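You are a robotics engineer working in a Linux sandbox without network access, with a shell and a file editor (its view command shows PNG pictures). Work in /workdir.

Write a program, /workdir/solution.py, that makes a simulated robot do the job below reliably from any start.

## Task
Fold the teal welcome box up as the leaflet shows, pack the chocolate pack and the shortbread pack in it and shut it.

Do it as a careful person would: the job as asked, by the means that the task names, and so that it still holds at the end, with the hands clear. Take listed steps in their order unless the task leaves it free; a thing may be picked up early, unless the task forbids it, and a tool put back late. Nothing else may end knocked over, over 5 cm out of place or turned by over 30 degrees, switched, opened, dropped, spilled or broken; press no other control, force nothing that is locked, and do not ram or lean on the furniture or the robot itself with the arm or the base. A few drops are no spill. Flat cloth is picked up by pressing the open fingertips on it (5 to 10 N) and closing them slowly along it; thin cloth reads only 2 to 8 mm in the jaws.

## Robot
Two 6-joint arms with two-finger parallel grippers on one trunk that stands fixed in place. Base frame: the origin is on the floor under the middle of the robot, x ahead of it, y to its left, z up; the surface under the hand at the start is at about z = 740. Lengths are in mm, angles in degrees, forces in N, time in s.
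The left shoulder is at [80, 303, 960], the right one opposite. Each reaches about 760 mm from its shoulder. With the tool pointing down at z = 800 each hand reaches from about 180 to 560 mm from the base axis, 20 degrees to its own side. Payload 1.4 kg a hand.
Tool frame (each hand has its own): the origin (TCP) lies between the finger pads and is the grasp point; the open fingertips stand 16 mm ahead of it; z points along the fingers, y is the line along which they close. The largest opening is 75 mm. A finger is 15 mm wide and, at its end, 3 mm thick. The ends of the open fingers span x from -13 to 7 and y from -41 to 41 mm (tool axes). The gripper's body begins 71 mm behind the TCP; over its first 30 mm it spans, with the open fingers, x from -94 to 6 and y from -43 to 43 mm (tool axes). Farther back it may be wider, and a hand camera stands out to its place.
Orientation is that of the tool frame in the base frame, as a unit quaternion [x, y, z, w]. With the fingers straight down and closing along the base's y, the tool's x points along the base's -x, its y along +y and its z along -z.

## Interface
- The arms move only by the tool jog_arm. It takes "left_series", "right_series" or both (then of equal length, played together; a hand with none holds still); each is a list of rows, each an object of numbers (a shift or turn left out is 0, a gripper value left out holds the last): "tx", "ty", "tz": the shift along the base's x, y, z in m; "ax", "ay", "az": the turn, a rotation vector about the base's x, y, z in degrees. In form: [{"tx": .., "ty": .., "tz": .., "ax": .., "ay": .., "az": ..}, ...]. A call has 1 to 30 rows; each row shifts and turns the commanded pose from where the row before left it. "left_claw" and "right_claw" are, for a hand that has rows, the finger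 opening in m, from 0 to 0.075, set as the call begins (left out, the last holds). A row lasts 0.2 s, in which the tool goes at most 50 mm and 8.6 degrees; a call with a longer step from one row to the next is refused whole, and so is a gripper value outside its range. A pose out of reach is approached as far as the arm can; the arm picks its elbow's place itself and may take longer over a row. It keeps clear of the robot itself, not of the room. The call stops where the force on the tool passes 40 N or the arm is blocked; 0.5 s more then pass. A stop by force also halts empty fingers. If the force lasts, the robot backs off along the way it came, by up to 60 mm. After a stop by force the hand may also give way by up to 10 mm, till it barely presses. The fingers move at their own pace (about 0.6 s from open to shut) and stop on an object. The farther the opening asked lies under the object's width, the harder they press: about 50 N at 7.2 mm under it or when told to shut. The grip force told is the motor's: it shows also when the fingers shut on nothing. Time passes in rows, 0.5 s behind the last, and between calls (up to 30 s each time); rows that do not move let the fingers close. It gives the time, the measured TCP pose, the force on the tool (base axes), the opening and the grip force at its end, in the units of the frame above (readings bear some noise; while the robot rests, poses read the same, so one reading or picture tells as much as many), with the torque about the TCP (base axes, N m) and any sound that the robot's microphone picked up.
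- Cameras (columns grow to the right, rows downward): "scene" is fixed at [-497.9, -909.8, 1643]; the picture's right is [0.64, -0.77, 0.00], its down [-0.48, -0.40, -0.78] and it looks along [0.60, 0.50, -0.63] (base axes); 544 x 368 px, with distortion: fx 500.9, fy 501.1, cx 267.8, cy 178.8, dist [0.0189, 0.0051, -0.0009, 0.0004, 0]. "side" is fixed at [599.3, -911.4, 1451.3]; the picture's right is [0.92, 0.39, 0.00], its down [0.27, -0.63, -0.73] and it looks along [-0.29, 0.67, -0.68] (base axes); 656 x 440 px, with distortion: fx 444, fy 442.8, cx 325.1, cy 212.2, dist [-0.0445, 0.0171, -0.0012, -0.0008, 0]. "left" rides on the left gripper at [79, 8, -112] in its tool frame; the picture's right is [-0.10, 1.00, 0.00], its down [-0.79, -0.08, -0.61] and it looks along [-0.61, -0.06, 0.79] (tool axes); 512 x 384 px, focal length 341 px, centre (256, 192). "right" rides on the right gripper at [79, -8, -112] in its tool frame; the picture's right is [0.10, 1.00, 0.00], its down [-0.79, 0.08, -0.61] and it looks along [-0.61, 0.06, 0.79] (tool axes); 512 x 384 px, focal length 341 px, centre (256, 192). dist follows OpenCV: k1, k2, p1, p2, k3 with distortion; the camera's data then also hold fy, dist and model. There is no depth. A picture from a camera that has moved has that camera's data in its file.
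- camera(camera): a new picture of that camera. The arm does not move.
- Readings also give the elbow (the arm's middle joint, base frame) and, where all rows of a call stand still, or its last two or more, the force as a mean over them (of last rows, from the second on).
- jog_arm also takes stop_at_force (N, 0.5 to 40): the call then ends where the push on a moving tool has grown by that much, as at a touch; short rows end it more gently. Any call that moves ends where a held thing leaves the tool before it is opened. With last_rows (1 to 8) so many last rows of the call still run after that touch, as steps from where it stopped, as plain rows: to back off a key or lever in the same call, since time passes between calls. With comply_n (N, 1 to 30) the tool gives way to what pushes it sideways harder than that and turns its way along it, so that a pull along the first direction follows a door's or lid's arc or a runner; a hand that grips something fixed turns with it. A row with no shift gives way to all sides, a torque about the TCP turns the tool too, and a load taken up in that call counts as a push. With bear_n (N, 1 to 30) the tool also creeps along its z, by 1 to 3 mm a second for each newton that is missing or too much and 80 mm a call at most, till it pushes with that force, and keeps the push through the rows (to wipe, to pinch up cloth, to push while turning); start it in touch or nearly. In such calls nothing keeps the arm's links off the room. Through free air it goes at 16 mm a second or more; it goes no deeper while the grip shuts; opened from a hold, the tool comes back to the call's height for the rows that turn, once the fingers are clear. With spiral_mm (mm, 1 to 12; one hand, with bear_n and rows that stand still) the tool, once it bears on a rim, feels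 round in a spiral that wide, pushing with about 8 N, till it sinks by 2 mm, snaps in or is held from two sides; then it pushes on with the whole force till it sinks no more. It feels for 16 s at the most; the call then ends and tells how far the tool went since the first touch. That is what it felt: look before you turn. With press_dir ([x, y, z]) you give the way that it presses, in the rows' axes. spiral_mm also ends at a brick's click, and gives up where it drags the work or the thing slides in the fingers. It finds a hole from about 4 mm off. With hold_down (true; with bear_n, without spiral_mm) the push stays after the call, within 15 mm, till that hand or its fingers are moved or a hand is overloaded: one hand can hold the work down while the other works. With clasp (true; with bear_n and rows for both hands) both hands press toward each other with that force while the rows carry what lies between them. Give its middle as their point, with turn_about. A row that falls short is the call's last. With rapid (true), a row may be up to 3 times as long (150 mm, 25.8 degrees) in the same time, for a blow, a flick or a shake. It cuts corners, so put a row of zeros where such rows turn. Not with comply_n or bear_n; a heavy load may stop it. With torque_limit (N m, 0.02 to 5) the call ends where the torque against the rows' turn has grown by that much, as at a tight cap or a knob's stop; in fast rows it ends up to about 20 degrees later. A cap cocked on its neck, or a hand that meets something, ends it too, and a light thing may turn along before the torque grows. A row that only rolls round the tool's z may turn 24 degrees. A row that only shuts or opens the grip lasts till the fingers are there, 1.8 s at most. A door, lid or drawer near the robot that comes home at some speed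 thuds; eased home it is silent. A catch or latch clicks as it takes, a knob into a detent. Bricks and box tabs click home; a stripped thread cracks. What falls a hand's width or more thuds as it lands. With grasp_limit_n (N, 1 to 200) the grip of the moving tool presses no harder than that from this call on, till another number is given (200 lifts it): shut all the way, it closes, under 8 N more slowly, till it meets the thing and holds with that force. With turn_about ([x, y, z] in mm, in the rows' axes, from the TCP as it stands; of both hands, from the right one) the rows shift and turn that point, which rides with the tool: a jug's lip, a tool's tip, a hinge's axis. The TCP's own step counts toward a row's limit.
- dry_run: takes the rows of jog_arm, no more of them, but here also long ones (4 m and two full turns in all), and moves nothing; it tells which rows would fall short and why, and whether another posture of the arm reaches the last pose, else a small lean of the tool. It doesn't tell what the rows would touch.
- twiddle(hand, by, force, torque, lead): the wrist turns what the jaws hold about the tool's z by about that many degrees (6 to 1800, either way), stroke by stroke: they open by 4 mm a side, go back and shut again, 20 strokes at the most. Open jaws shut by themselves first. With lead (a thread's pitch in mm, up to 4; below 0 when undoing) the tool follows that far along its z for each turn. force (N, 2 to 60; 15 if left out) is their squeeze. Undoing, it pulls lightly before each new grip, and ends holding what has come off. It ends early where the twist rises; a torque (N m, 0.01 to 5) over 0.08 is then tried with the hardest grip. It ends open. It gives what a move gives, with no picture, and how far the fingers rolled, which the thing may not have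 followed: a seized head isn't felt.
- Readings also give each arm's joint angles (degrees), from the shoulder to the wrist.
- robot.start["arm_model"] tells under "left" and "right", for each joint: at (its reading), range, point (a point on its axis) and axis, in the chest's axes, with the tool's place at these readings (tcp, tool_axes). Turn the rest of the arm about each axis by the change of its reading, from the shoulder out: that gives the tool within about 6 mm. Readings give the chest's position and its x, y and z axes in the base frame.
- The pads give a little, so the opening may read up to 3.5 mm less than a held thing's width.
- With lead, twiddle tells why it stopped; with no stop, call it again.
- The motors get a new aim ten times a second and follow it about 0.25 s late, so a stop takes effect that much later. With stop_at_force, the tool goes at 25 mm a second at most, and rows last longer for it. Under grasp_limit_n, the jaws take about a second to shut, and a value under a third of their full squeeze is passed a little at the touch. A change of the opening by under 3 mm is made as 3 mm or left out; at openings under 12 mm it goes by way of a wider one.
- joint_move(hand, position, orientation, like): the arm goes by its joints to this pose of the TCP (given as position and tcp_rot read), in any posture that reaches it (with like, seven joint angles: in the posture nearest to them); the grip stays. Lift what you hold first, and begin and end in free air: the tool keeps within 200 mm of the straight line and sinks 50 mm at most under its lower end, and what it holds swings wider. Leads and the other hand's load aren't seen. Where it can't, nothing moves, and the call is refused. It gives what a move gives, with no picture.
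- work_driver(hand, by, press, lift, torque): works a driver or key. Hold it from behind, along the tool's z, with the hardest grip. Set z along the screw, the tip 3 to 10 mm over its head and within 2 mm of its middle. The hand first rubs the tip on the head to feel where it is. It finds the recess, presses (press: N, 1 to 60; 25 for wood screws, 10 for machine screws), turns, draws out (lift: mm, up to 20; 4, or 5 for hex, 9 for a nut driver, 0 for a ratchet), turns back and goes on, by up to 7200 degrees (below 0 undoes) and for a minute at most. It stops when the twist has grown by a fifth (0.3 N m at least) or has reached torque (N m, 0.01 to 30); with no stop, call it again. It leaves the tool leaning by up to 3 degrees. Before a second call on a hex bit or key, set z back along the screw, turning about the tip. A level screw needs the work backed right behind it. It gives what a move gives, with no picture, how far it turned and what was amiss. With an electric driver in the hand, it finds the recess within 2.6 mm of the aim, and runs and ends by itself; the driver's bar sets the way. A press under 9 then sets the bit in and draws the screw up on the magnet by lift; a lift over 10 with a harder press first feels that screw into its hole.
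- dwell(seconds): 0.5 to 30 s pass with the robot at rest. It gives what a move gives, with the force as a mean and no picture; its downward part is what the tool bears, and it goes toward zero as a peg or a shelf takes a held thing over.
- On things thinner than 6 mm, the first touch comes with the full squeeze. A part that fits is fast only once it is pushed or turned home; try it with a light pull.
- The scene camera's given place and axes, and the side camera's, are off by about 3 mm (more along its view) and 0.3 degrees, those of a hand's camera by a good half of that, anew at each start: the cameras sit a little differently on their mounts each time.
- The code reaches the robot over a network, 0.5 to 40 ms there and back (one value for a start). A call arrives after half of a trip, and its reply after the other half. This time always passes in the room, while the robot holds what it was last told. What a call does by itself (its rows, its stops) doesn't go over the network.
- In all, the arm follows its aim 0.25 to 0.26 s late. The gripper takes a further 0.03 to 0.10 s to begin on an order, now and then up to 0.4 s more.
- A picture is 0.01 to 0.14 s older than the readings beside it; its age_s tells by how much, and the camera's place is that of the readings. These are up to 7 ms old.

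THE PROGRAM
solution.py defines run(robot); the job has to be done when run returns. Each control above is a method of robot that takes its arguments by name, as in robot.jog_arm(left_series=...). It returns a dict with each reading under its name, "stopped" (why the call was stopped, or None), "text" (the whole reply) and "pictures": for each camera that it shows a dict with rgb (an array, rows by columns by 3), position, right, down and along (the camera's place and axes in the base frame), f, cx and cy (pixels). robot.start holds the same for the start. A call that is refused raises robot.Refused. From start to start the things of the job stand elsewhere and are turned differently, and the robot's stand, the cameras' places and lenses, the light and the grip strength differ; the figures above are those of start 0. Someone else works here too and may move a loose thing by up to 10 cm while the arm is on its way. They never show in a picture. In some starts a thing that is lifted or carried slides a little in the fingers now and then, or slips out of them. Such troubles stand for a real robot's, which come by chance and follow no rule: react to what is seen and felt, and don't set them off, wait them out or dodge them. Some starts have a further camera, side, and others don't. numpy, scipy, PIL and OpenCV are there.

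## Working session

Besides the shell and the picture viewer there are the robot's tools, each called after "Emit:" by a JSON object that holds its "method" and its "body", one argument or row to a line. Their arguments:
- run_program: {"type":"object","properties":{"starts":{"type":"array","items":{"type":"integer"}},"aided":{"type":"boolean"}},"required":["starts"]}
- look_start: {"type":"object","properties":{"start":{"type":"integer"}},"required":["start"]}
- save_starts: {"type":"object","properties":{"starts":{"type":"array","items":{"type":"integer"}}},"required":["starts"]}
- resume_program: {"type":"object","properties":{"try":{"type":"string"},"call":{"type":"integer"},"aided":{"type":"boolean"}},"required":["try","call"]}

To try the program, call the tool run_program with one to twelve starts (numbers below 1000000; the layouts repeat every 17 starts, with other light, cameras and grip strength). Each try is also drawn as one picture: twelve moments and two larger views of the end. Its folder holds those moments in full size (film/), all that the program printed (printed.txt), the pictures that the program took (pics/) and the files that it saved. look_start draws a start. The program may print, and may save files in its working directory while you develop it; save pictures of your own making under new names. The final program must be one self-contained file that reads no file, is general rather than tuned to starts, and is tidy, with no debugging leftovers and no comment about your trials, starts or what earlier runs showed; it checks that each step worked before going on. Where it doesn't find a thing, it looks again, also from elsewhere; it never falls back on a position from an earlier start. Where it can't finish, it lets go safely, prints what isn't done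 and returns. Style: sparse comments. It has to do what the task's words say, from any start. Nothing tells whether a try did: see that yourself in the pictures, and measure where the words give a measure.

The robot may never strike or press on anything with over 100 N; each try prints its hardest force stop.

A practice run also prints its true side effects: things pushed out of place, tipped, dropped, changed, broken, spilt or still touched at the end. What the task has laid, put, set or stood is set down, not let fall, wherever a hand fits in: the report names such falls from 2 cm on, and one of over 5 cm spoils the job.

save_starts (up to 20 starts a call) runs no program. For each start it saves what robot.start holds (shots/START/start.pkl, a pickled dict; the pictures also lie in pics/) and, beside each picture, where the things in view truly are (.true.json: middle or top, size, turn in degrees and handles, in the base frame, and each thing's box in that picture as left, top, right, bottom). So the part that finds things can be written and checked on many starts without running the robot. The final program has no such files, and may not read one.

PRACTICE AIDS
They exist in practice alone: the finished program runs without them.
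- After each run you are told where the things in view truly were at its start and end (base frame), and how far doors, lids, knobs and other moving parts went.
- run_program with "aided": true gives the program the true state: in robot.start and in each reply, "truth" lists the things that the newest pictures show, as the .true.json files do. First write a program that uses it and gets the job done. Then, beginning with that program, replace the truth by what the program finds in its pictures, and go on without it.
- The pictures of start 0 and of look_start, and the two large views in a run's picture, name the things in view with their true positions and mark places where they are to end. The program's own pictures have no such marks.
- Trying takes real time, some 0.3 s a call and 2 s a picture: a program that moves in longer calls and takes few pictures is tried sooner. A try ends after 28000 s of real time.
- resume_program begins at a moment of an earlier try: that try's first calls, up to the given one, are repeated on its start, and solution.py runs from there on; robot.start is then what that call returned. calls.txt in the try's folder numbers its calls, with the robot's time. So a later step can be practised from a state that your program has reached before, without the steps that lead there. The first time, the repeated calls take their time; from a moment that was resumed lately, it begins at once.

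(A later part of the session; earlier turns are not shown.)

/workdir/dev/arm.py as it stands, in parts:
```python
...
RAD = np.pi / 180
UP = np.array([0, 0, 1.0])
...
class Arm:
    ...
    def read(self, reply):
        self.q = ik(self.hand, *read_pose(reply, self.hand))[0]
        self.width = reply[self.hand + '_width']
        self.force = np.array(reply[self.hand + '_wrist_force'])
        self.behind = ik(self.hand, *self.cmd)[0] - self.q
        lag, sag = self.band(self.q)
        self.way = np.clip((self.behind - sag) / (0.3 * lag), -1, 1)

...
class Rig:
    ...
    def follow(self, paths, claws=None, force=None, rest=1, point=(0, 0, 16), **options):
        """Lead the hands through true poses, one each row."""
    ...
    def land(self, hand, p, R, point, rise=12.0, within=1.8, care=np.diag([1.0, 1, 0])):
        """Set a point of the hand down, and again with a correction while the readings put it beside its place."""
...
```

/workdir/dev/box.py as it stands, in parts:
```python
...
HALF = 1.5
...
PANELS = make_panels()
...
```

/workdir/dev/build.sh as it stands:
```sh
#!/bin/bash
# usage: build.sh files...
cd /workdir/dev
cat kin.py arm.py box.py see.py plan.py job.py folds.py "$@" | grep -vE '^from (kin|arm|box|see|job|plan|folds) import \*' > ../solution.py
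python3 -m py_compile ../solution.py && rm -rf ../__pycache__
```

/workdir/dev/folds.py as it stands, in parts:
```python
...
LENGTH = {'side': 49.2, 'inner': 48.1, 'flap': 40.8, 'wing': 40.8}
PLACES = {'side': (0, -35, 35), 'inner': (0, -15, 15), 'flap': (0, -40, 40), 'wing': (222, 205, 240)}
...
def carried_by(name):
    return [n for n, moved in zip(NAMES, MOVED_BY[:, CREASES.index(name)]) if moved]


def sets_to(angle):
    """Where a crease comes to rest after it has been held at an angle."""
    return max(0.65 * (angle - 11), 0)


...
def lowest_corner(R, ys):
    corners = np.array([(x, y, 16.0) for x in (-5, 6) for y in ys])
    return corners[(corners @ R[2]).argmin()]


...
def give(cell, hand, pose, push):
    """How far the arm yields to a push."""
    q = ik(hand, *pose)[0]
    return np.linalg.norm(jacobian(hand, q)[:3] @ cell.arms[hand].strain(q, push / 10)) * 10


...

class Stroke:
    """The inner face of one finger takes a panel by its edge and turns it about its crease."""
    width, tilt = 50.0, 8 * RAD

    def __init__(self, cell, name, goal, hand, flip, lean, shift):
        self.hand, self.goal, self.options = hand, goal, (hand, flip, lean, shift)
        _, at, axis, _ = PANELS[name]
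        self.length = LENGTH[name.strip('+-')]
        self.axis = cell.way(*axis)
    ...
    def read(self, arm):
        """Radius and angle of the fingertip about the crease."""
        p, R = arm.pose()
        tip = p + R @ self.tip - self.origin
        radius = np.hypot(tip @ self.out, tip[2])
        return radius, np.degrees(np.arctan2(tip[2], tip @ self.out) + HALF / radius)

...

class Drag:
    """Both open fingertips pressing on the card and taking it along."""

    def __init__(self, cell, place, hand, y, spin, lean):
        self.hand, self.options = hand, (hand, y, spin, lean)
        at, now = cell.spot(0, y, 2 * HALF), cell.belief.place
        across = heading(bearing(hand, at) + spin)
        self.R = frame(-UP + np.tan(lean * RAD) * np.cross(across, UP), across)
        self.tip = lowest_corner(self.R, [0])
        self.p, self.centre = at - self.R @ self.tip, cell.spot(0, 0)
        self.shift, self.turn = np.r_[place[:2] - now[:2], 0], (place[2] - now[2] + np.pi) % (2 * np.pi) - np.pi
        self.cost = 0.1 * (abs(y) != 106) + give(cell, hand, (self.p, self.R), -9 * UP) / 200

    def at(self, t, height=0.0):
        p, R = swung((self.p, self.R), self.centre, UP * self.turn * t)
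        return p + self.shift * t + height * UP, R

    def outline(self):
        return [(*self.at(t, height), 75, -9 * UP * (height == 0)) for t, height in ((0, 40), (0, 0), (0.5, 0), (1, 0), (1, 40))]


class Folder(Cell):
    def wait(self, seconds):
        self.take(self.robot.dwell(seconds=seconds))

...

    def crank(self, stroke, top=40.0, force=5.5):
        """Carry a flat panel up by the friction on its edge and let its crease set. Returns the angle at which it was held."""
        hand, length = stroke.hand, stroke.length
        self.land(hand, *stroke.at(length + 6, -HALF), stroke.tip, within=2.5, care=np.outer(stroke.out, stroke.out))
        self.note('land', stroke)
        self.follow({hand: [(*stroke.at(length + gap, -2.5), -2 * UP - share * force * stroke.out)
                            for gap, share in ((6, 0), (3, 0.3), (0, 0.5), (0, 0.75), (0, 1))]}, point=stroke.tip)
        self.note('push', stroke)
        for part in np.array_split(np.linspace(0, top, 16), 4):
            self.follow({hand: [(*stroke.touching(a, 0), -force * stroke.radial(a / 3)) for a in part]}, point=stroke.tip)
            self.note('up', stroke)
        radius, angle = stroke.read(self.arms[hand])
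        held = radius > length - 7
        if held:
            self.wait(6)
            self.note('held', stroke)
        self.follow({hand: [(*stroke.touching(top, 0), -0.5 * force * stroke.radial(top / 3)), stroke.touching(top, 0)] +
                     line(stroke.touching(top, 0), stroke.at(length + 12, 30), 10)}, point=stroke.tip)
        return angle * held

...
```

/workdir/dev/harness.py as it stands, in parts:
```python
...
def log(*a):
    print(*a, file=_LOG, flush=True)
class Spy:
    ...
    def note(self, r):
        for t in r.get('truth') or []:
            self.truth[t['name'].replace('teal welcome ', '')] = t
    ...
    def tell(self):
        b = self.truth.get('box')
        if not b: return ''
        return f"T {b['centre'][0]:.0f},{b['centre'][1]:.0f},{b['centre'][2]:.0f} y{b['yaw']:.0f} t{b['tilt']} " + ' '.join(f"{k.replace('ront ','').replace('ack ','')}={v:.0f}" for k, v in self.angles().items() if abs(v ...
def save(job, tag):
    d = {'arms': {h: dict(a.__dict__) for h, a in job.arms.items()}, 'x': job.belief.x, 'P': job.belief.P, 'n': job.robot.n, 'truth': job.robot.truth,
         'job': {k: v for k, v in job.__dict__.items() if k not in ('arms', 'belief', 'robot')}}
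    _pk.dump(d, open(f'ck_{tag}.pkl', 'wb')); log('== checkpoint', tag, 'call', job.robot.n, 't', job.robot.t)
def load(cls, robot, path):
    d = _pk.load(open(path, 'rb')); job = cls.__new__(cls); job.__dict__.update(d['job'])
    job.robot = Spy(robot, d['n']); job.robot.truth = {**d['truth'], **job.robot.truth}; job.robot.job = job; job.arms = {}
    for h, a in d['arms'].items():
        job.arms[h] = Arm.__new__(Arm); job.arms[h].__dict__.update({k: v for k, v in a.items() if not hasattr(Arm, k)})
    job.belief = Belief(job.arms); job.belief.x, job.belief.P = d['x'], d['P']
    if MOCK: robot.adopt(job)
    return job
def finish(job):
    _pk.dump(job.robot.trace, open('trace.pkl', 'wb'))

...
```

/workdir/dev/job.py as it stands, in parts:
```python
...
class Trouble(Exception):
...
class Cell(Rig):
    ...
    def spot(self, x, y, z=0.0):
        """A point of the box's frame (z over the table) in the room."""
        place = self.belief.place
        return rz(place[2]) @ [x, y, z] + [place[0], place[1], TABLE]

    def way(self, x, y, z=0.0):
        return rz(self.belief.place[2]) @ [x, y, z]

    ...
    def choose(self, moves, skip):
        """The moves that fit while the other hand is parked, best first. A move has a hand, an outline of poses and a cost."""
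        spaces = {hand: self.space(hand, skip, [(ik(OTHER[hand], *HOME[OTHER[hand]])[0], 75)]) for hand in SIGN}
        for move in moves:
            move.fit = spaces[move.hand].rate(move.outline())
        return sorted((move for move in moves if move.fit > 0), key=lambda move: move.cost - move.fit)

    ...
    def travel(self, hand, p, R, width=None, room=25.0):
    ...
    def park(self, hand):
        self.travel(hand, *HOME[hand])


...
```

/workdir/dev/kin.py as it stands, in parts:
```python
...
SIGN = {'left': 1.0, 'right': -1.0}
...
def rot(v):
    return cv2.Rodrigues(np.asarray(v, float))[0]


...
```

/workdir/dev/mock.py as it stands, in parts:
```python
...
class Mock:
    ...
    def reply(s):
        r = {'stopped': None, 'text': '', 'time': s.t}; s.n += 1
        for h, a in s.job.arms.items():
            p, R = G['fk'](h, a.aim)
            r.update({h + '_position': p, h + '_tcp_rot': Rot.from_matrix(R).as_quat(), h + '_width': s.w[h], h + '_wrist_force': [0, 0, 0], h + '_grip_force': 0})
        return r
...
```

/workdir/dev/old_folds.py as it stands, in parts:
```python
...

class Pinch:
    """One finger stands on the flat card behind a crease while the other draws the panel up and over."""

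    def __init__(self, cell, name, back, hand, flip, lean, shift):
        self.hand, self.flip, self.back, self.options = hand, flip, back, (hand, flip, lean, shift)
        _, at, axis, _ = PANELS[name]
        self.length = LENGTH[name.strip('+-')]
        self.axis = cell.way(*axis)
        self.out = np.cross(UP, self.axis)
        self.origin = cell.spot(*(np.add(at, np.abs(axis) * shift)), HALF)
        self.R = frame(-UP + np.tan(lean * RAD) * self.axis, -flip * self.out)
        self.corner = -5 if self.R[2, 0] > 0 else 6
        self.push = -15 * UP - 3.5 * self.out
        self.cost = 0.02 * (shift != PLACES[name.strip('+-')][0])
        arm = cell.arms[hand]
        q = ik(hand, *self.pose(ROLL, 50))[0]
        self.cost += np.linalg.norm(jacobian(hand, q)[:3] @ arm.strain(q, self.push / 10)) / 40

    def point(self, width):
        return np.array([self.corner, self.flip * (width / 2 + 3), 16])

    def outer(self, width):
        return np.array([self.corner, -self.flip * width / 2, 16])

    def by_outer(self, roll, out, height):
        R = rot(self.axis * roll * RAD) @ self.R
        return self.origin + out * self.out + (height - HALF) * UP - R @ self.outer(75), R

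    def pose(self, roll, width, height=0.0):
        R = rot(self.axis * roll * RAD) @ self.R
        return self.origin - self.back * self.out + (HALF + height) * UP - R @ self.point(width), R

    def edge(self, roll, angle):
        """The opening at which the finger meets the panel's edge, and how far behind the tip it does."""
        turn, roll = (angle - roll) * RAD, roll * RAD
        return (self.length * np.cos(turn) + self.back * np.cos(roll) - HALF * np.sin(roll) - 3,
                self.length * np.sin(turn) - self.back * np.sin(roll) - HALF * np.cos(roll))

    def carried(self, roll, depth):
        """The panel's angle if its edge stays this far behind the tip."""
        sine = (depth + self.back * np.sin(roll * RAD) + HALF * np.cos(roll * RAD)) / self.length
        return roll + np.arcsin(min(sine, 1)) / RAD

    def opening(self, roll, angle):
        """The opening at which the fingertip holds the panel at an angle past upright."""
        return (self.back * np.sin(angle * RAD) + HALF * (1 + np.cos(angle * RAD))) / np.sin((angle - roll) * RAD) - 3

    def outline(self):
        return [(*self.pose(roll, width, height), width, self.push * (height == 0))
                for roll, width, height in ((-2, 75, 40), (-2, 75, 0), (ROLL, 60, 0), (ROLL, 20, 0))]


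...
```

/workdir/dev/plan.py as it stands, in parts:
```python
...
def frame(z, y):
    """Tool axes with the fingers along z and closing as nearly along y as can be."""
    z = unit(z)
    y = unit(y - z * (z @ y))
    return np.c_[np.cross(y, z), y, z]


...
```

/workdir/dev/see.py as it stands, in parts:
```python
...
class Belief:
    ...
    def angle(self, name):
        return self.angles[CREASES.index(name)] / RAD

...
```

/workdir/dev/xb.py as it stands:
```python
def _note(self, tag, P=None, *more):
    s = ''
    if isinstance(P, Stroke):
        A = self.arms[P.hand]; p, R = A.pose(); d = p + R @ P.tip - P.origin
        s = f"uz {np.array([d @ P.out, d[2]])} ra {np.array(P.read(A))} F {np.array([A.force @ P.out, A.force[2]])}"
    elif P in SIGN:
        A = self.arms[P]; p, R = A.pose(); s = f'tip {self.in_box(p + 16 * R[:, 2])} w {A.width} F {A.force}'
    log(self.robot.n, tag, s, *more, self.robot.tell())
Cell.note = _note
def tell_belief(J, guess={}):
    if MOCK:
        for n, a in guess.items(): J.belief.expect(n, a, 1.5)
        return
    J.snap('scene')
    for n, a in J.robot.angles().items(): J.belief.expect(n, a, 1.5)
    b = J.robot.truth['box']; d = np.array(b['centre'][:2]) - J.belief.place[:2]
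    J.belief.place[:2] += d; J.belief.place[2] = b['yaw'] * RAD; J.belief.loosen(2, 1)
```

```bash
cd /workdir/runs; cat $(ls -d * | tail -1)/log.txt | cut -c1-170
```

```text
36 pair  ('right', 1, -28, 35) 0.73 ('left', 60, -50, -60, 20, 270) 0.73 T 376,-20,741 y178 t0 
39 hold tip [ 68.3 -49.5  -0.6] w 0.0 F [ 1.5 -1.2 19.4] T 376,-20,741 y178 t0 
44 land uz [53.8  0.6] ra [53.8  2.2] F [0.9 3.4] T 376,-20,741 y178 t0 
45 push uz [46.  -1.4] ra [46.1  0.1] F [9.8 0.4] T 376,-20,741 y178 t0 
46 up uz [42.6  3.3] ra [42.8  6.5] F [-0.5 -4.6] T 374,-21,741 y178 t0 side-=6
47 up uz [38.1  3.1] ra [38.3  6.9] F [16.1 -3.5] T 370,-22,741 y176 t0 side-=5
48 up uz [32.7  5.2] ra [33.1 11.6] F [12.3 -5.1] T 366,-23,741 y174 t0 side-=7
49 up uz [-6.4 12.3] ra [ 13.9 123.7] F [11.3 -3.3] T 364,-24,741 y173 t0 
52 land uz [56.3  0. ] ra [56.3  1.5] F [1.1 3.1] T 364,-24,741 y173 t0 
53 push uz [42.2 -0.7] ra [42.2  1. ] F [11.  -0.5] T 364,-24,741 y173 t0 
54 up uz [30.3  2.1] ra [30.4  6.8] F [-1.1 -3.4] T 363,-24,741 y173 t0 side-=5
55 up uz [29.1  3.2] ra [29.3  9.1] F [16.  -4.6] T 362,-24,741 y172 t0 side-=5
56 up uz [26.   4.9] ra [26.4 14. ] F [16.  -6.2] T 360,-25,741 y171 t0 side-=6
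57 up uz [-8.2 12.7] ra [ 15.1 128.3] F [11.5 -2.7] T 356,-27,741 y169 t0 
58 free uz [59. 31.] ra [66.7 29. ] F [-15.    0.6] T 356,-27,741 y169 t0 
62 drag  ('right', 106, 120, -10) T 356,-27,742 y169 t0 
66 dragged  T 390,-16,742 y176 t0 
look 69 right 0.98 [388.7 -12. ] 176.2  | T 390,-16,742 y176 t0 
70 pair  ('right', -1, 28, -35) 0.81 ('left', -45, -55, -60, 40, 180) 0.81 T 390,-16,742 y176 t0 
73 hold tip [-44.5 -54.   -1.3] w 0.0 F [ 4.6  1.1 18.8] T 390,-16,741 y176 t0 
76 land uz [56.4 -0.9] ra [56.4  0.6] F [0.1 8.4] T 390,-16,741 y176 t0 
77 push uz [47.5 -1.4] ra [47.6  0.1] F [8.2 5.2] T 390,-16,741 y176 t0 
78 up uz [47.1  1.3] ra [47.1  3.4] F [ 4.  -7.6] T 390,-16,741 y176 t0 side+=2
79 up uz [21.7 21.8] ra [30.8 47.9] F [ 1.1 -5.5] T 390,-16,741 y176 t0 
80 up uz [16.9 29.6] ra [34.1 62.9] F [ 0.4 -6.1] T 390,-16,741 y176 t0 
81 up uz [11.4 35.4] ra [37.2 74.5] F [ 1.3 -5. ] T 390,-16,741 y176 t0 
84 land uz [57.4 -1. ] ra [57.4  0.5] F [0.2 7.2] T 390,-16,741 y176 t0 
85 push uz [47.7 -1.1] ra [47.7  0.5] F [9.1 6.3] T 390,-16,741 y176 t0 
86 up uz [46.9  1.4] ra [47.   3.5] F [ 5.9 -7.6] T 390,-16,741 y176 t0 side+=2
87 up uz [23.2 21.7] ra [31.8 45.8] F [ 0.7 -4.1] T 390,-16,741 y176 t0 
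88 up uz [17.5 28.4] ra [33.4 60.9] F [ 1.6 -5.8] T 390,-16,741 y176 t0 
89 up uz [10.9 36.4] ra [38.  75.6] F [ 1.7 -6.2] T 390,-16,741 y176 t0 
90 free uz [61. 30.] ra [67.9 27.4] F [-5.5 -4.2] T 390,-16,741 y176 t0 
== checkpoint sides call 94 t 195.9
```

```bash
cd /workdir/runs; python3 - <<'E'
import pickle
for r in ('012','013','018'):
    T=pickle.load(open(r+'_start10/trace.pkl','rb')); print(r)
    for t in T[:13]:
        k=t[2]; print(' ',t[0],t[1],len(k.get('right_series',[])),{a:(round(b,4) if isinstance(b,float) else b) for a,b in k.items() if 'series' not in a and a not in('position','orientation')},t[3].get('right_width'),t[3].get('right_grip_force'))
E
```

```text
012
  39 jog_arm 2 {'right_claw': 0.068} 68.9 6.2
  40 jog_arm 3 {} 68.4 3.8
  41 jog_arm 3 {} 68.4 3.2
  42 jog_arm 2 {'right_claw': 0.0649} 68.2 17.7
  43 jog_arm 3 {} 67.8 16.1
  44 jog_arm 3 {} 67.3 13.0
  45 jog_arm 3 {} 66.9 10.6
  46 jog_arm 2 {'right_claw': 0.0618} 61.2 0.1
  47 camera 0 {'camera': 'right'} None None
  48 camera 0 {'camera': 'scene'} None None
  49 jog_arm 3 {'right_claw': 0.075} 74.8 0.0
  50 dwell 0 {'seconds': 10} 74.8 0.0
  51 joint_move 0 {'hand': 'right'} 75.0 0.0
013
  39 jog_arm 2 {} 74.8 0.2
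  40 jog_arm 2 {'right_claw': 0.0, 'grasp_limit_n': 9} 67.8 12.4
  41 jog_arm 6 {} 63.8 10.9
  42 jog_arm 5 {} 38.9 0.0
  43 joint_move 0 {'hand': 'right'} 26.8 0.0
  44 jog_arm 3 {} 6.6 0.1
  45 jog_arm 3 {'right_claw': 0.075, 'grasp_limit_n': 200} 74.8 0.0
  46 jog_arm 7 {} 75.0 0.0
  47 camera 0 {'camera': 'right'} None None
  48 camera 0 {'camera': 'scene'} None None
  49 jog_arm 2 {} 75.0 0.2
  50 jog_arm 3 {} 74.8 0.1
  51 jog_arm 2 {'right_claw': 0.0, 'grasp_limit_n': 8} 61.2 9.0
018
  29 jog_arm 16 {'right_claw': 0.075} 75.0 0.0
  30 jog_arm 4 {} 75.0 0.2
  31 jog_arm 2 {} 75.0 0.0
  32 jog_arm 2 {} 75.0 0.0
  33 jog_arm 2 {} 75.0 0.0
  34 jog_arm 2 {} 75.0 0.1
  35 jog_arm 2 {} 75.0 0.0
  36 jog_arm 5 {} 75.0 0.0
  37 jog_arm 2 {} 75.0 0.0
  38 jog_arm 3 {} 74.8 0.2
  39 jog_arm 3 {'right_claw': np.float64(0.0614), 'grasp_limit_n': 9} 70.6 13.6
  40 jog_arm 6 {} 66.7 10.9
  41 dwell 0 {'seconds': 5} 66.7 10.5
```

```bash
cd /workdir/dev; cp folds.py old_folds2.py; python3 - <<'E'
s=open('folds.py').read()
a=s.index("class Stroke:"); b=s.index("class Drag:")
s=s[:a]+'''class Pinch:
    """One finger stands on the flat card behind a crease while the other draws the panel up and over."""
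    push = -15 * UP

    def __init__(self, cell, name, back, top, hand, flip, lean, shift):
        self.hand, self.flip, self.back, self.top, self.options = hand, flip, back, top, (hand, flip, lean, shift, top)
        _, at, axis, _ = PANELS[name]
        self.length = LENGTH[name.strip('+-')]
        self.axis = cell.way(*axis)
        self.out = np.cross(UP, self.axis)
        self.origin = cell.spot(*(np.add(at, np.abs(axis) * shift)), HALF)
        self.R = frame(-UP + np.tan(lean * RAD) * self.axis, -flip * self.out)
        self.corner = lowest_corner(self.R, [0])[0]
        self.cost = 0.03 * (shift != PLACES[name.strip('+-')][0]) + give(cell, hand, self.pose(top, 50), self.push) / 250 - top / 60

    def inner(self, width):
        return np.array([self.corner, self.flip * (width / 2 + 3), 16])

    def tips(self, arm):
        """Where the readings put the inner and the outer fingertip: out from the crease, and up."""
        p, R = arm.pose()
        tips = np.array([self.inner(arm.width), [self.corner, -self.flip * arm.width / 2, 16]]) @ R.T + p - self.origin
        return np.c_[tips @ self.out, tips[:, 2]]

    def pose(self, roll, width, height=0.0):
        R = rot(self.axis * roll * RAD) @ self.R
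        return self.origin - self.back * self.out + (HALF + height) * UP - R @ self.inner(width), R

    def edge(self, roll, angle):
        """The opening at which the finger meets the panel's edge, and how far behind the tip it does."""
        turn, roll = (angle - roll) * RAD, roll * RAD
        return (self.length * np.cos(turn) + self.back * np.cos(roll) - HALF * np.sin(roll) - 3,
                self.length * np.sin(turn) - self.back * np.sin(roll) - HALF * np.cos(roll))

    def carried(self, roll, depth):
        """The panel's angle if its edge stays this far behind the tip."""
        sine = (depth + self.back * np.sin(roll * RAD) + HALF * np.cos(roll * RAD)) / self.length
        return roll + np.arcsin(min(sine, 1)) / RAD

    def opening(self, angle):
        """The opening at which the fingertip holds the panel at an angle past upright."""
        return (self.back * np.sin(angle * RAD) + HALF * (1 + np.cos(angle * RAD))) / np.sin((angle - self.top) * RAD) - 3

    def outline(self):
        return [(*self.pose(roll, width, height), width, self.push * (height == 0))
                for roll, width, height in ((-2, 75, 40), (-3, 75, 0), (self.top, 60, 0), (self.top, 20, 0))]


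'''+s[b:]
a=s.index("    def crank(self")
s=s[:a]+'''    def pinch_for(self, name, back, tops):
        pinches = self.choose([Pinch(self, name, back, top, hand, flip, lean, shift) for hand in SIGN for flip in (1, -1) for top in tops
                               for lean in (-25, -12, 12, 25) for shift in PLACES[name.strip('+-')]], carried_by(name))
        if not pinches:
            raise Trouble(f'no hand can get at the {name}')
        self.note(name, None, pinches[0].options, round(pinches[0].fit, 2), round(back))
        return pinches[0]

    def stand(self, pinch, states, claw=None, share=1.0, **options):
        """Roll and open the hand about its standing fingertip."""
        hand = pinch.hand
        return self.follow({hand: [pinch.pose(roll, width, -1) for roll, width in states]}, None if claw is None else {hand: claw},
                           {hand: share * pinch.push}, point=pinch.inner(states[-1][1]), **options)

    def anchor(self, pinch, rise):
        self.travel(pinch.hand, *pinch.pose(0, 75, rise + 20), 75)
        self.land(pinch.hand, *pinch.pose(0, 75), pinch.inner(75), within=2.5, care=np.outer(pinch.out, pinch.out))
        self.stand(pinch, [(0, 75)], share=0.5, rest=0)
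        self.stand(pinch, [(0, 75)])
        self.note('stand', pinch)

    def level(self, pinch):
        """Roll till the outer fingertip rests on the table. Returns the roll that does it."""
        arm = self.arms[pinch.hand]
        drop = -np.diff(pinch.tips(arm)[:, 1])[0]
        drops = [drop]
        for roll in np.arange(-0.9, -9, -0.9):
            self.stand(pinch, [(roll, 75)], rest=0)
            before, drop = drop, -np.diff(pinch.tips(arm)[:, 1])[0]
            drops.append(drop)
            if drop > 3.6 or drop > 1.2 and drop - before < 0.25:
                break
        self.note('level', pinch, np.array(drops))
        return roll

    def jaws(self, pinch, width, step=9.0):
        """Change the opening in steps, the hand moving so that the standing finger stays."""
        now = self.arms[pinch.hand].width
        for w in np.linspace(now, width, int(abs(width - now) / step) + 2)[1:]:
            self.stand(pinch, [(pinch.top, w)], w, rest=0)

    def leave(self, pinch):
        width = self.arms[pinch.hand].width
        self.stand(pinch, [(pinch.top, width)], share=0.3, rest=0)
        self.follow({pinch.hand: [pinch.pose(pinch.top * (1 - k / 6), width, 12 * k) for k in range(1, 7)]})

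    def carry(self, pinch, angle):
        """Pinch a panel's edge and roll it up. Returns the angle reached, or 0 if the edge was not held."""
        arm = self.arms[pinch.hand]
        start = self.level(pinch) if angle < 8 else -1
        claw, depth = pinch.edge(-2, angle)
        for _ in range(4):
            claw -= 4
            self.stand(pinch, [(start, claw + 2)], claw)
            self.note(f'pinch {claw:.0f}', pinch)
            if arm.grip > 5:
                break
        else:
            return 0
        rolls = np.arange(start, pinch.top + 0.1, (pinch.top - start) / 13)[1:]
        widths = np.array([pinch.edge(max(roll, -2), pinch.carried(max(roll, -2), depth))[0] for roll in rolls])
        widths += claw + 2 - pinch.edge(-2, angle)[0]
        parts = np.floor((claw + 2 - widths) / 2.0).clip(0)
        for k in np.unique(parts):
            self.stand(pinch, list(zip(rolls[parts == k], widths[parts == k] - k)), claw - 3.1 * k, rest=0)
            self.note(f' roll {rolls[parts == k][-1]:.0f}', pinch)
        return pinch.carried(pinch.top, depth) * (arm.grip > 1.5)

    def overfold(self, pinch, angle):
        self.anchor(pinch, pinch.length)
        self.stand(pinch, [(roll, 75) for roll in np.linspace(0, pinch.top, 6)])
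        for a in np.linspace(angle - 36, angle, 3):
            self.jaws(pinch, pinch.opening(a))
            self.note(f'over {a:.0f}', pinch)
            self.wait(3)
        self.wait(6)
        self.note('held', pinch)
        self.jaws(pinch, 70, 14)
        self.leave(pinch)
'''
open('folds.py','w').write(s)
s=open('arm.py').read()
s=s.replace("        self.width = reply[self.hand + '_width']\n","        self.width, self.grip = reply[self.hand + '_width'], reply[self.hand + '_grip_force']\n")
open('arm.py','w').write(s)
s=open('xb.py').read()
a=s.index("    if isinstance(P, Stroke):"); b=s.index("    elif P in SIGN")
s=s[:a]+'''    if isinstance(P, Pinch):
        A = self.arms[P.hand]; t = P.tips(A)
        s = f"in {t[0]} out {t[1]} w {A.width} g {A.grip}"
'''+s[b:]
open('xb.py','w').write(s)
s=open('mock.py').read()
s=s.replace("'_grip_force': 0","'_grip_force': 9")
open('mock.py','w').write(s)
s=open('harness.py').read()
s=s.replace('''f"T {b['centre'][0]:.0f},{b['centre'][1]:.0f},{b['centre'][2]:.0f} y{b['yaw']:.0f} t{b['tilt']} "''','''f"T {b['centre'][0]:.0f},{b['centre'][1]:.0f} y{b['yaw']:.0f} " + (f"z{b['centre'][2]:.0f} t{b['tilt']} " if b['tilt'] or b['centre'][2] > 743 else '')''')
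open('harness.py','w').write(s)
E
cat > x7.py <<'E'
def panel(J, name, goal, n=6):
    L = LENGTH[name.strip('+-')]; a = 0
    for k in range(n):
        if a > 55: break
        P = J.pinch_for(name, 78 - 6 - L * np.cos(a * RAD), (25,))
        J.anchor(P, L * np.sin(a * RAD))
        r = J.carry(P, a)
        if r - P.top > 33: J.jaws(P, 14, 7); J.note('shut', P); r = 110
        if r: J.wait(6)
        J.jaws(P, 75, 16); J.leave(P)
        tell_belief(J, {name: sets_to(r)}); a = J.belief.angle(name)
    if a > 55:
        P = J.pinch_for(name, 72 - L * np.cos(a * RAD), (25, 35))
        J.overfold(P, goal); tell_belief(J, {name: sets_to(goal)}); J.note('done')
    J.park(P.hand)
def run(robot):
    J = load(Folder, robot, '/workdir/runs/024_start10/ck_placed.pkl'); robot = J.robot
    try:
        panel(J, 'side-', 136)
        save(J, 'side')
    except Trouble as e: log(e)
    finally: finish(J)
E
./build.sh harness.py xb.py x7.py && python3 mock.py; grep -E 'side- ' /tmp/mock/log.txt
```

```text
mock calls 64 sim 59 real 1
36 side-  ('right', 1, -12, 35, 25) 0.83 23 T 376,-20 y178 
53 side-  ('right', 1, -12, 35, 25) 0.92 25 T 376,-20 y178 
77 side-  ('right', 1, -12, 0, 35) 1 51 T 376,-20 y178 
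```

Emit:
{"method": "resume_program", "body": {
  "try": "024_start10",
  "call": 36,
  "aided": true
}}

```text
start 10: the program ran to its end; ended at 208 s after 112 calls; force stops 0; side effects: none; picture: runs/026_start10/film.png
truly, at the start (base frame, mm): teal welcome box middle [354.0, -43.0, 741.0], turned 177.0 degrees; chocolate pack middle [479.0, 314.0, 749.0], turned 81.0 degrees; teal welcome box inside top [354.0, -45.0, 743.0], turned 177.0 degrees; shortbread pack middle [265.0, 203.0, 750.0], turned 0.0 degrees; teal welcome box right side middle [238.0, -37.0, 741.0], turned to 0.0 degrees (shut 90.0, open 0.0); teal welcome box inner wall middle [363.0, 118.0, 741.0], turned to 0.0 degrees (shut 90.0, open 0.0); teal welcome box right front ear middle [244.0, 70.0, 741.0], turned to -0.0 degrees (shut 90.0, open 0.0); teal welcome box wall top middle [362.0, 91.0, 741.0], turned to -0.0 degrees (shut 90.0, open 0.0); teal welcome box right back ear middle [232.0, -142.0, 741.0], turned to 0.0 degrees (shut 90.0, open 0.0); teal welcome box front wall middle [360.0, 63.0, 741.0], turned to -0.0 degrees (shut 90.0, open 0.0); teal welcome box back wall middle [348.0, -150.0, 741.0], turned to -0.0 degrees (shut 90.0, open 0.0); teal welcome box left side middle [470.0, -50.0, 741.0], turned to 0.0 degrees (shut 90.0, open 0.0); teal welcome box right lid wing middle [237.0, -248.0, 741.0], turned to 0.0 degrees (shut 90.0, open 0.0); teal welcome box left front ear middle [476.0, 57.0, 741.0], turned to -0.0 degrees (shut 90.0, open 0.0); teal welcome box left back ear middle [464.0, -155.0, 741.0], turned to 0.0 degrees (shut 90.0, open 0.0); teal welcome box lid middle [342.0, -250.0, 741.0], turned to 0.0 degrees (shut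 90.0, open 0.0)
truly, at the end (base frame, mm): teal welcome box middle [349.0, -24.0, 741.0], turned 179.0 degrees; chocolate pack middle [479.0, 314.0, 749.0], turned 81.0 degrees; teal welcome box inside top [349.0, -25.0, 743.0], turned 179.0 degrees; shortbread pack middle [265.0, 203.0, 750.0], turned 0.0 degrees; teal welcome box lid flap middle [345.0, -327.0, 742.0], turned to 0.0 degrees (shut 90.0, open 0.0); teal welcome box right lid wing middle [240.0, -233.0, 742.0], turned to 0.1 degrees (shut 90.0, open 0.0); teal welcome box lid middle [346.0, -231.0, 742.0], turned to -0.0 degrees (shut 90.0, open 0.0); teal welcome box left lid wing middle [452.0, -235.0, 742.0], turned to 0.0 degrees (shut 90.0, open 0.0); teal welcome box inner wall middle [350.0, 138.0, 742.0], turned to -0.0 degrees (shut 90.0, open 0.0); teal welcome box back wall middle [347.0, -130.0, 742.0], turned to 0.0 degrees (shut 90.0, open 0.0); teal welcome box right back ear middle [231.0, -128.0, 742.0], turned to 0.2 degrees (shut 90.0, open 0.0); teal welcome box wall top middle [350.0, 111.0, 742.0], turned to -0.1 degrees (shut 90.0, open 0.0); teal welcome box left back ear middle [461.0, -131.0, 752.0], turned to 0.2 degrees (shut 90.0, open 0.0); teal welcome box right front ear middle [234.0, 85.0, 742.0], turned to 0.3 degrees (shut 90.0, open 0.0); teal welcome box front wall middle [350.0, 83.0, 742.0], turned to 0.3 degrees (shut 90.0, open 0.0); teal welcome box left front ear middle [463.0, 83.0, 752.0], turned to -0.0 degrees (shut 90.0, open 0.0)
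truly, parts that move: teal welcome box right side turns from 90 (shut) to 0 (open) degrees: 0 at the start, 0 to 0.2 on the way, 0.2 at the end; teal welcome box inner wall turns from 90 (shut) to 0 (open) degrees: 0 at the start, 0 to 0 on the way, -0 at the end; teal welcome box right front ear turns from 90 (shut) to 0 (open) degrees: -0 at the start, -0 to 0.3 on the way, 0.3 at the end; teal welcome box wall top turns from 90 (shut) to 0 (open) degrees: -0 at the start, -0.1 to -0 on the way, -0.1 at the end; teal welcome box right back ear turns from 90 (shut) to 0 (open) degrees: 0 at the start, 0 to 0.2 on the way, 0.2 at the end; teal welcome box front wall turns from 90 (shut) to 0 (open) degrees: -0 at the start, -0 to 0.5 on the way, 0.3 at the end; teal welcome box back wall turns from 90 (shut) to 0 (open) degrees: -0 at the start, -0 to 0.2 on the way, 0 at the end; teal welcome box left side turns from 90 (shut) to 0 (open) degrees: 0 at the start, 0 to 52.6 on the way, 25.7 at the end
```

```bash
cd /workdir/runs; cat $(ls -d * | tail -1)/log.txt | cut -c1-150
```

```text
36 side-  ('right', 1, -12, 35, 25) 0.83 23 T 376,-20 y178 
41 stand in [-24.4  -2.2] out [53.6 -2.5] w 75.0 g 0.2 T 376,-20 y178 
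45 level in [-23.1  -1.2] out [54.4 -5. ] w 74.6 g 0.1 [0.3 1.4 2.4 2.9 3.8] T 376,-20 y178 
46 pinch 65 in [-14.4  -2.7] out [53. -5.] w 64.5 g 0.0 T 379,-20 y178 
47 pinch 61 in [-14.4  -2.8] out [51.7 -4.8] w 63.1 g 14.6 T 379,-20 y178 
48  roll 14 in [-17.   -3.2] out [45.4 13.3] w 61.6 g 7.1 T 379,-20 y178 side-=23
49  roll 23 in [-16.6  -3.8] out [38.3 20.4] w 57.0 g 0.1 T 377,-20 y179 side-=5
50  roll 25 in [-15.7  -3.9] out [35.1 20.8] w 53.5 g 0.0 T 378,-20 y178 side-=5
55 side-  ('right', 1, -12, 35, 25) 0.76 23 T 376,-20 y179 side-=5
60 stand in [-23.3  -2.2] out [54.5 -2.2] w 74.8 g 0.1 T 376,-20 y179 side-=5
65 level in [-22.1  -0.7] out [55.1 -5.2] w 74.4 g 0.1 [0.  1.  1.6 2.8 3.5 4.5] T 376,-21 y179 side-=5
66 pinch 65 in [-12.3  -2.5] out [55.7 -5.3] w 65.1 g 0.1 T 377,-20 y179 side-=5
67 pinch 61 in [-11.8  -2.8] out [52.1 -5.2] w 60.9 g 0.1 T 378,-20 y179 side-=5
68 pinch 57 in [-11.6  -2.7] out [49.  -4.8] w 57.6 g 3.2 T 379,-20 y178 side-=5
69 pinch 53 in [-8.7 -3. ] out [47.4 -4.5] w 53.2 g 4.6 T 378,-20 y179 side-=7
74 side-  ('right', 1, -12, 35, 25) 0.84 23 T 374,-21 y179 side-=7
79 stand in [-24.2  -2.3] out [53.4 -2.6] w 74.6 g 0.0 T 374,-21 y179 side-=7
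84 level in [-22.8  -0.6] out [54.2 -5. ] w 74.1 g 0.1 [0.2 1.3 2.3 3.  3.6 4.4] T 375,-21 y179 side-=7
85 pinch 65 in [-13.7  -2.3] out [54.2 -5. ] w 64.9 g 0.1 T 375,-21 y179 side-=7
86 pinch 61 in [-13.4  -2.6] out [50.3 -4.9] w 60.7 g 0.0 T 376,-20 y179 side-=7
87 pinch 57 in [-12.5  -2.9] out [48.8 -4.9] w 58.3 g 9.7 T 377,-20 y179 side-=8
88  roll 11 in [-15.2  -3.2] out [43.5  9.9] w 57.2 g 3.4 T 377,-20 y179 side-=26
89  roll 18 in [-14.5  -3.7] out [38.8 15.1] w 53.5 g 0.8 T 375,-21 y179 side-=32
90  roll 25 in [-14.6  -4.5] out [34.  19.7] w 51.3 g 3.9 T 375,-21 y179 side-=40
96 side-  ('right', 1, -12, 35, 25) 1 25 T 372,-21 y179 side-=19
101 stand in [-25.4  -1.8] out [52.2 -1.9] w 74.6 g 0.1 T 372,-21 y179 side-=19
102 pinch 64 in [-24.3  -2.1] out [44.7 -3.3] w 66.0 g 8.3 T 373,-21 y179 side-=19
103  roll 5 in [-24.4  -2.7] out [43.4  2.9] w 65.1 g 3.5 T 373,-21 y179 side-=27
104  roll 11 in [-22.4  -2.9] out [40.6  9.6] w 61.2 g 0.2 T 372,-21 y179 side-=35
105  roll 17 in [-22.7  -3.5] out [36.1 14.7] w 58.5 g 2.0 T 372,-21 y179 side-=43
106  roll 21 in [-22.2  -3.7] out [32.8 17.9] w 56.1 g 2.9 T 372,-21 y179 side-=48
107  roll 25 in [-21.4  -4.2] out [28.1 19.5] w 51.9 g 0.0 T 368,-21 y179 side-=48
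112 side-  ('right', 1, -12, 35, 25) 1 26 T 367,-21 y179 side-=21
117 stand in [-27.3  -2.1] out [50.5 -1.9] w 74.8 g 0.1 T 367,-21 y179 side-=21
118 pinch 64 in [-25.   -1.9] out [43.1 -2.2] w 65.1 g 7.7 T 367,-22 y179 side-=22
119  roll 5 in [-25.1  -2.1] out [41.8  3.6] w 64.2 g 2.1 T 367,-22 y179 side-=29
120  roll 11 in [-24.4  -2.5] out [39.2  9.9] w 61.8 g 3.0 T 367,-22 y179 side-=38
121  roll 15 in [-23.3  -3.2] out [35.5 12.9] w 57.9 g 0.0 T 366,-22 y179 side-=43
122  roll 19 in [-22.5  -3.1] out [32.3 16.6] w 55.2 g 2.8 T 366,-22 y179 side-=48
123  roll 23 in [-22.6  -4. ] out [28.1 18.3] w 52.4 g 0.3 T 364,-22 y179 side-=52
124  roll 25 in [-21.2  -4.1] out [26.  18.9] w 49.5 g 1.5 T 362,-22 y179 side-=53
129 side-  ('right', 1, -12, 35, 25) 1 27 T 360,-22 y179 side-=25
134 stand in [-26.   -1.9] out [51.8 -1.6] w 74.8 g 0.1 T 360,-22 y179 side-=25
135 pinch 64 in [-25.7  -1.8] out [42.4 -2.8] w 65.1 g 7.5 T 361,-22 y179 side-=25
136  roll 3 in [-25.4  -2. ] out [42.   1.3] w 64.5 g 3.7 T 361,-22 y179 side-=30
137  roll 9 in [-24.5  -2.3] out [39.5  8. ] w 61.8 g 2.6 T 361,-22 y179 side-=39
138  roll 13 in [-23.1  -2.7] out [36.2 11.2] w 57.9 g 0.2 T 360,-22 y179 side-=44
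139  roll 17 in [-22.4  -2.6] out [33.2 15. ] w 55.4 g 3.7 T 360,-22 y179 side-=50
140  roll 21 in [-21.8  -3.7] out [28.8 16.5] w 51.5 g 0.1 T 357,-23 y179 side-=52
141  roll 23 in [-20.8  -3.7] out [26.2 17.5] w 48.6 g 1.7 T 354,-23 y179 side-=52
142  roll 25 in [-20.3  -4.3] out [23.5 17.6] w 46.0 g 1.4 T 351,-23 y179 side-=51
== checkpoint side call 148 t 207.8
```

```bash
cd /workdir/runs; python3 - <<'E'
import pickle, numpy as np
np.set_printoptions(precision=1, suppress=True)
T=pickle.load(open('026_start10/trace.pkl','rb'))
for t in T:
    if t[0] in (41,45,46,47,48,49,50) or 134<=t[0]<=143:
        r=t[3]; k=t[2]; print(t[0],round(k.get('right_claw',0)*1000,1),r.get('right_width'),r.get('right_grip_force'),r.get('right_wrist_force'),r.get('right_torque'), np.array(t[4]['right'][0][0])-r['right_position'], t[4]['right'][1])
E
```

```text
41 0 75.0 0.2 [-6.5, -3.4, 16.3] [-0.1, 0.47, -0.06] [-24.7 -17.8 -54.1] [ 1.   1.  -0.3  1.   1.  -1. ]
45 0 74.6 0.1 [-14.1, -3.6, 15.6] [-0.06, -0.59, -0.18] [-12.7 -16.7 -53.6] [-1.  1. -1.  1.  1. -1.]
46 65.0 64.5 0.0 [7.0, 3.6, 19.3] [-0.33, 0.77, 0.09] [-27.8 -14.6 -60.6] [ 1.   1.   1.  -1.   0.8  1. ]
47 61.0 63.1 14.6 [-1.9, -0.9, 20.3] [-0.24, 0.47, 0.17] [-29.8 -15.6 -60.3] [ 1.   1.   1.  -1.   0.8  1. ]
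48 61.0 61.6 7.1 [5.8, 2.8, 17.3] [-0.15, 0.85, 0.18] [-51.8 -31.6 -58.4] [ 1.  1.  1. -1. -1.  1.]
49 57.9 57.0 0.1 [3.8, 2.2, 17.2] [-0.19, 0.52, 0.13] [-62.7 -37.  -60.7] [ 1.  1.  1. -1. -1.  1.]
50 54.8 53.5 0.0 [4.3, 2.5, 16.1] [-0.2, 0.46, 0.15] [-65.3 -37.9 -61.2] [ 1.  1.  1. -1. -1.  1.]
134 0 74.8 0.1 [1.2, 0.8, 15.9] [-0.13, 0.67, 0.01] [-26.4 -17.3 -49.5] [ 0.9  1.  -0.1  1.   0.5  0.9]
135 64.3 65.1 7.5 [-7.7, -5.2, 15.0] [-0.01, 0.29, 0.03] [-24.1 -13.8 -47.1] [ 1.   1.  -0.7  1.   1.   1. ]
136 64.3 64.5 3.7 [5.8, 2.5, 18.4] [-0.08, 0.86, 0.08] [-29.6 -23.1 -53. ] [ 1.  1.  1. -1. -1.  1.]
137 61.2 61.8 2.6 [3.8, 2.5, 18.2] [-0.13, 0.81, 0.1] [-40.1 -27.1 -52.7] [ 1.  1.  1. -1. -1.  1.]
138 58.1 57.9 0.2 [4.5, 3.1, 18.5] [-0.1, 0.83, 0.05] [-47.3 -29.9 -52.8] [ 1.  1.  1. -1. -1.  1.]
139 55.0 55.4 3.7 [5.0, 1.8, 18.1] [-0.08, 0.73, 0.11] [-53.7 -32.8 -54.1] [ 1.  1.  1. -1. -1.  1.]
140 51.9 51.5 0.1 [4.1, 2.1, 17.5] [-0.14, 0.7, 0.08] [-59.3 -35.1 -54.5] [ 1.  1.  1. -1. -1.  1.]
141 48.8 48.6 1.7 [4.4, 2.8, 17.2] [-0.1, 0.6, 0.05] [-62.2 -36.  -55.4] [ 1.  1.  1. -1. -1.  1.]
142 45.7 46.0 1.4 [4.5, 3.2, 15.4] [-0.14, 0.53, 0.06] [-64.7 -36.7 -55.7] [ 1.  1.  1. -1. -1.  1.]
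143 60.5 60.3 0.1 [-2.4, -1.3, 11.8] [-0.03, -0.01, -0.19] [-61.4 -30.  -54.2] [-1.  1. -1.  1.  1. -1.]
```

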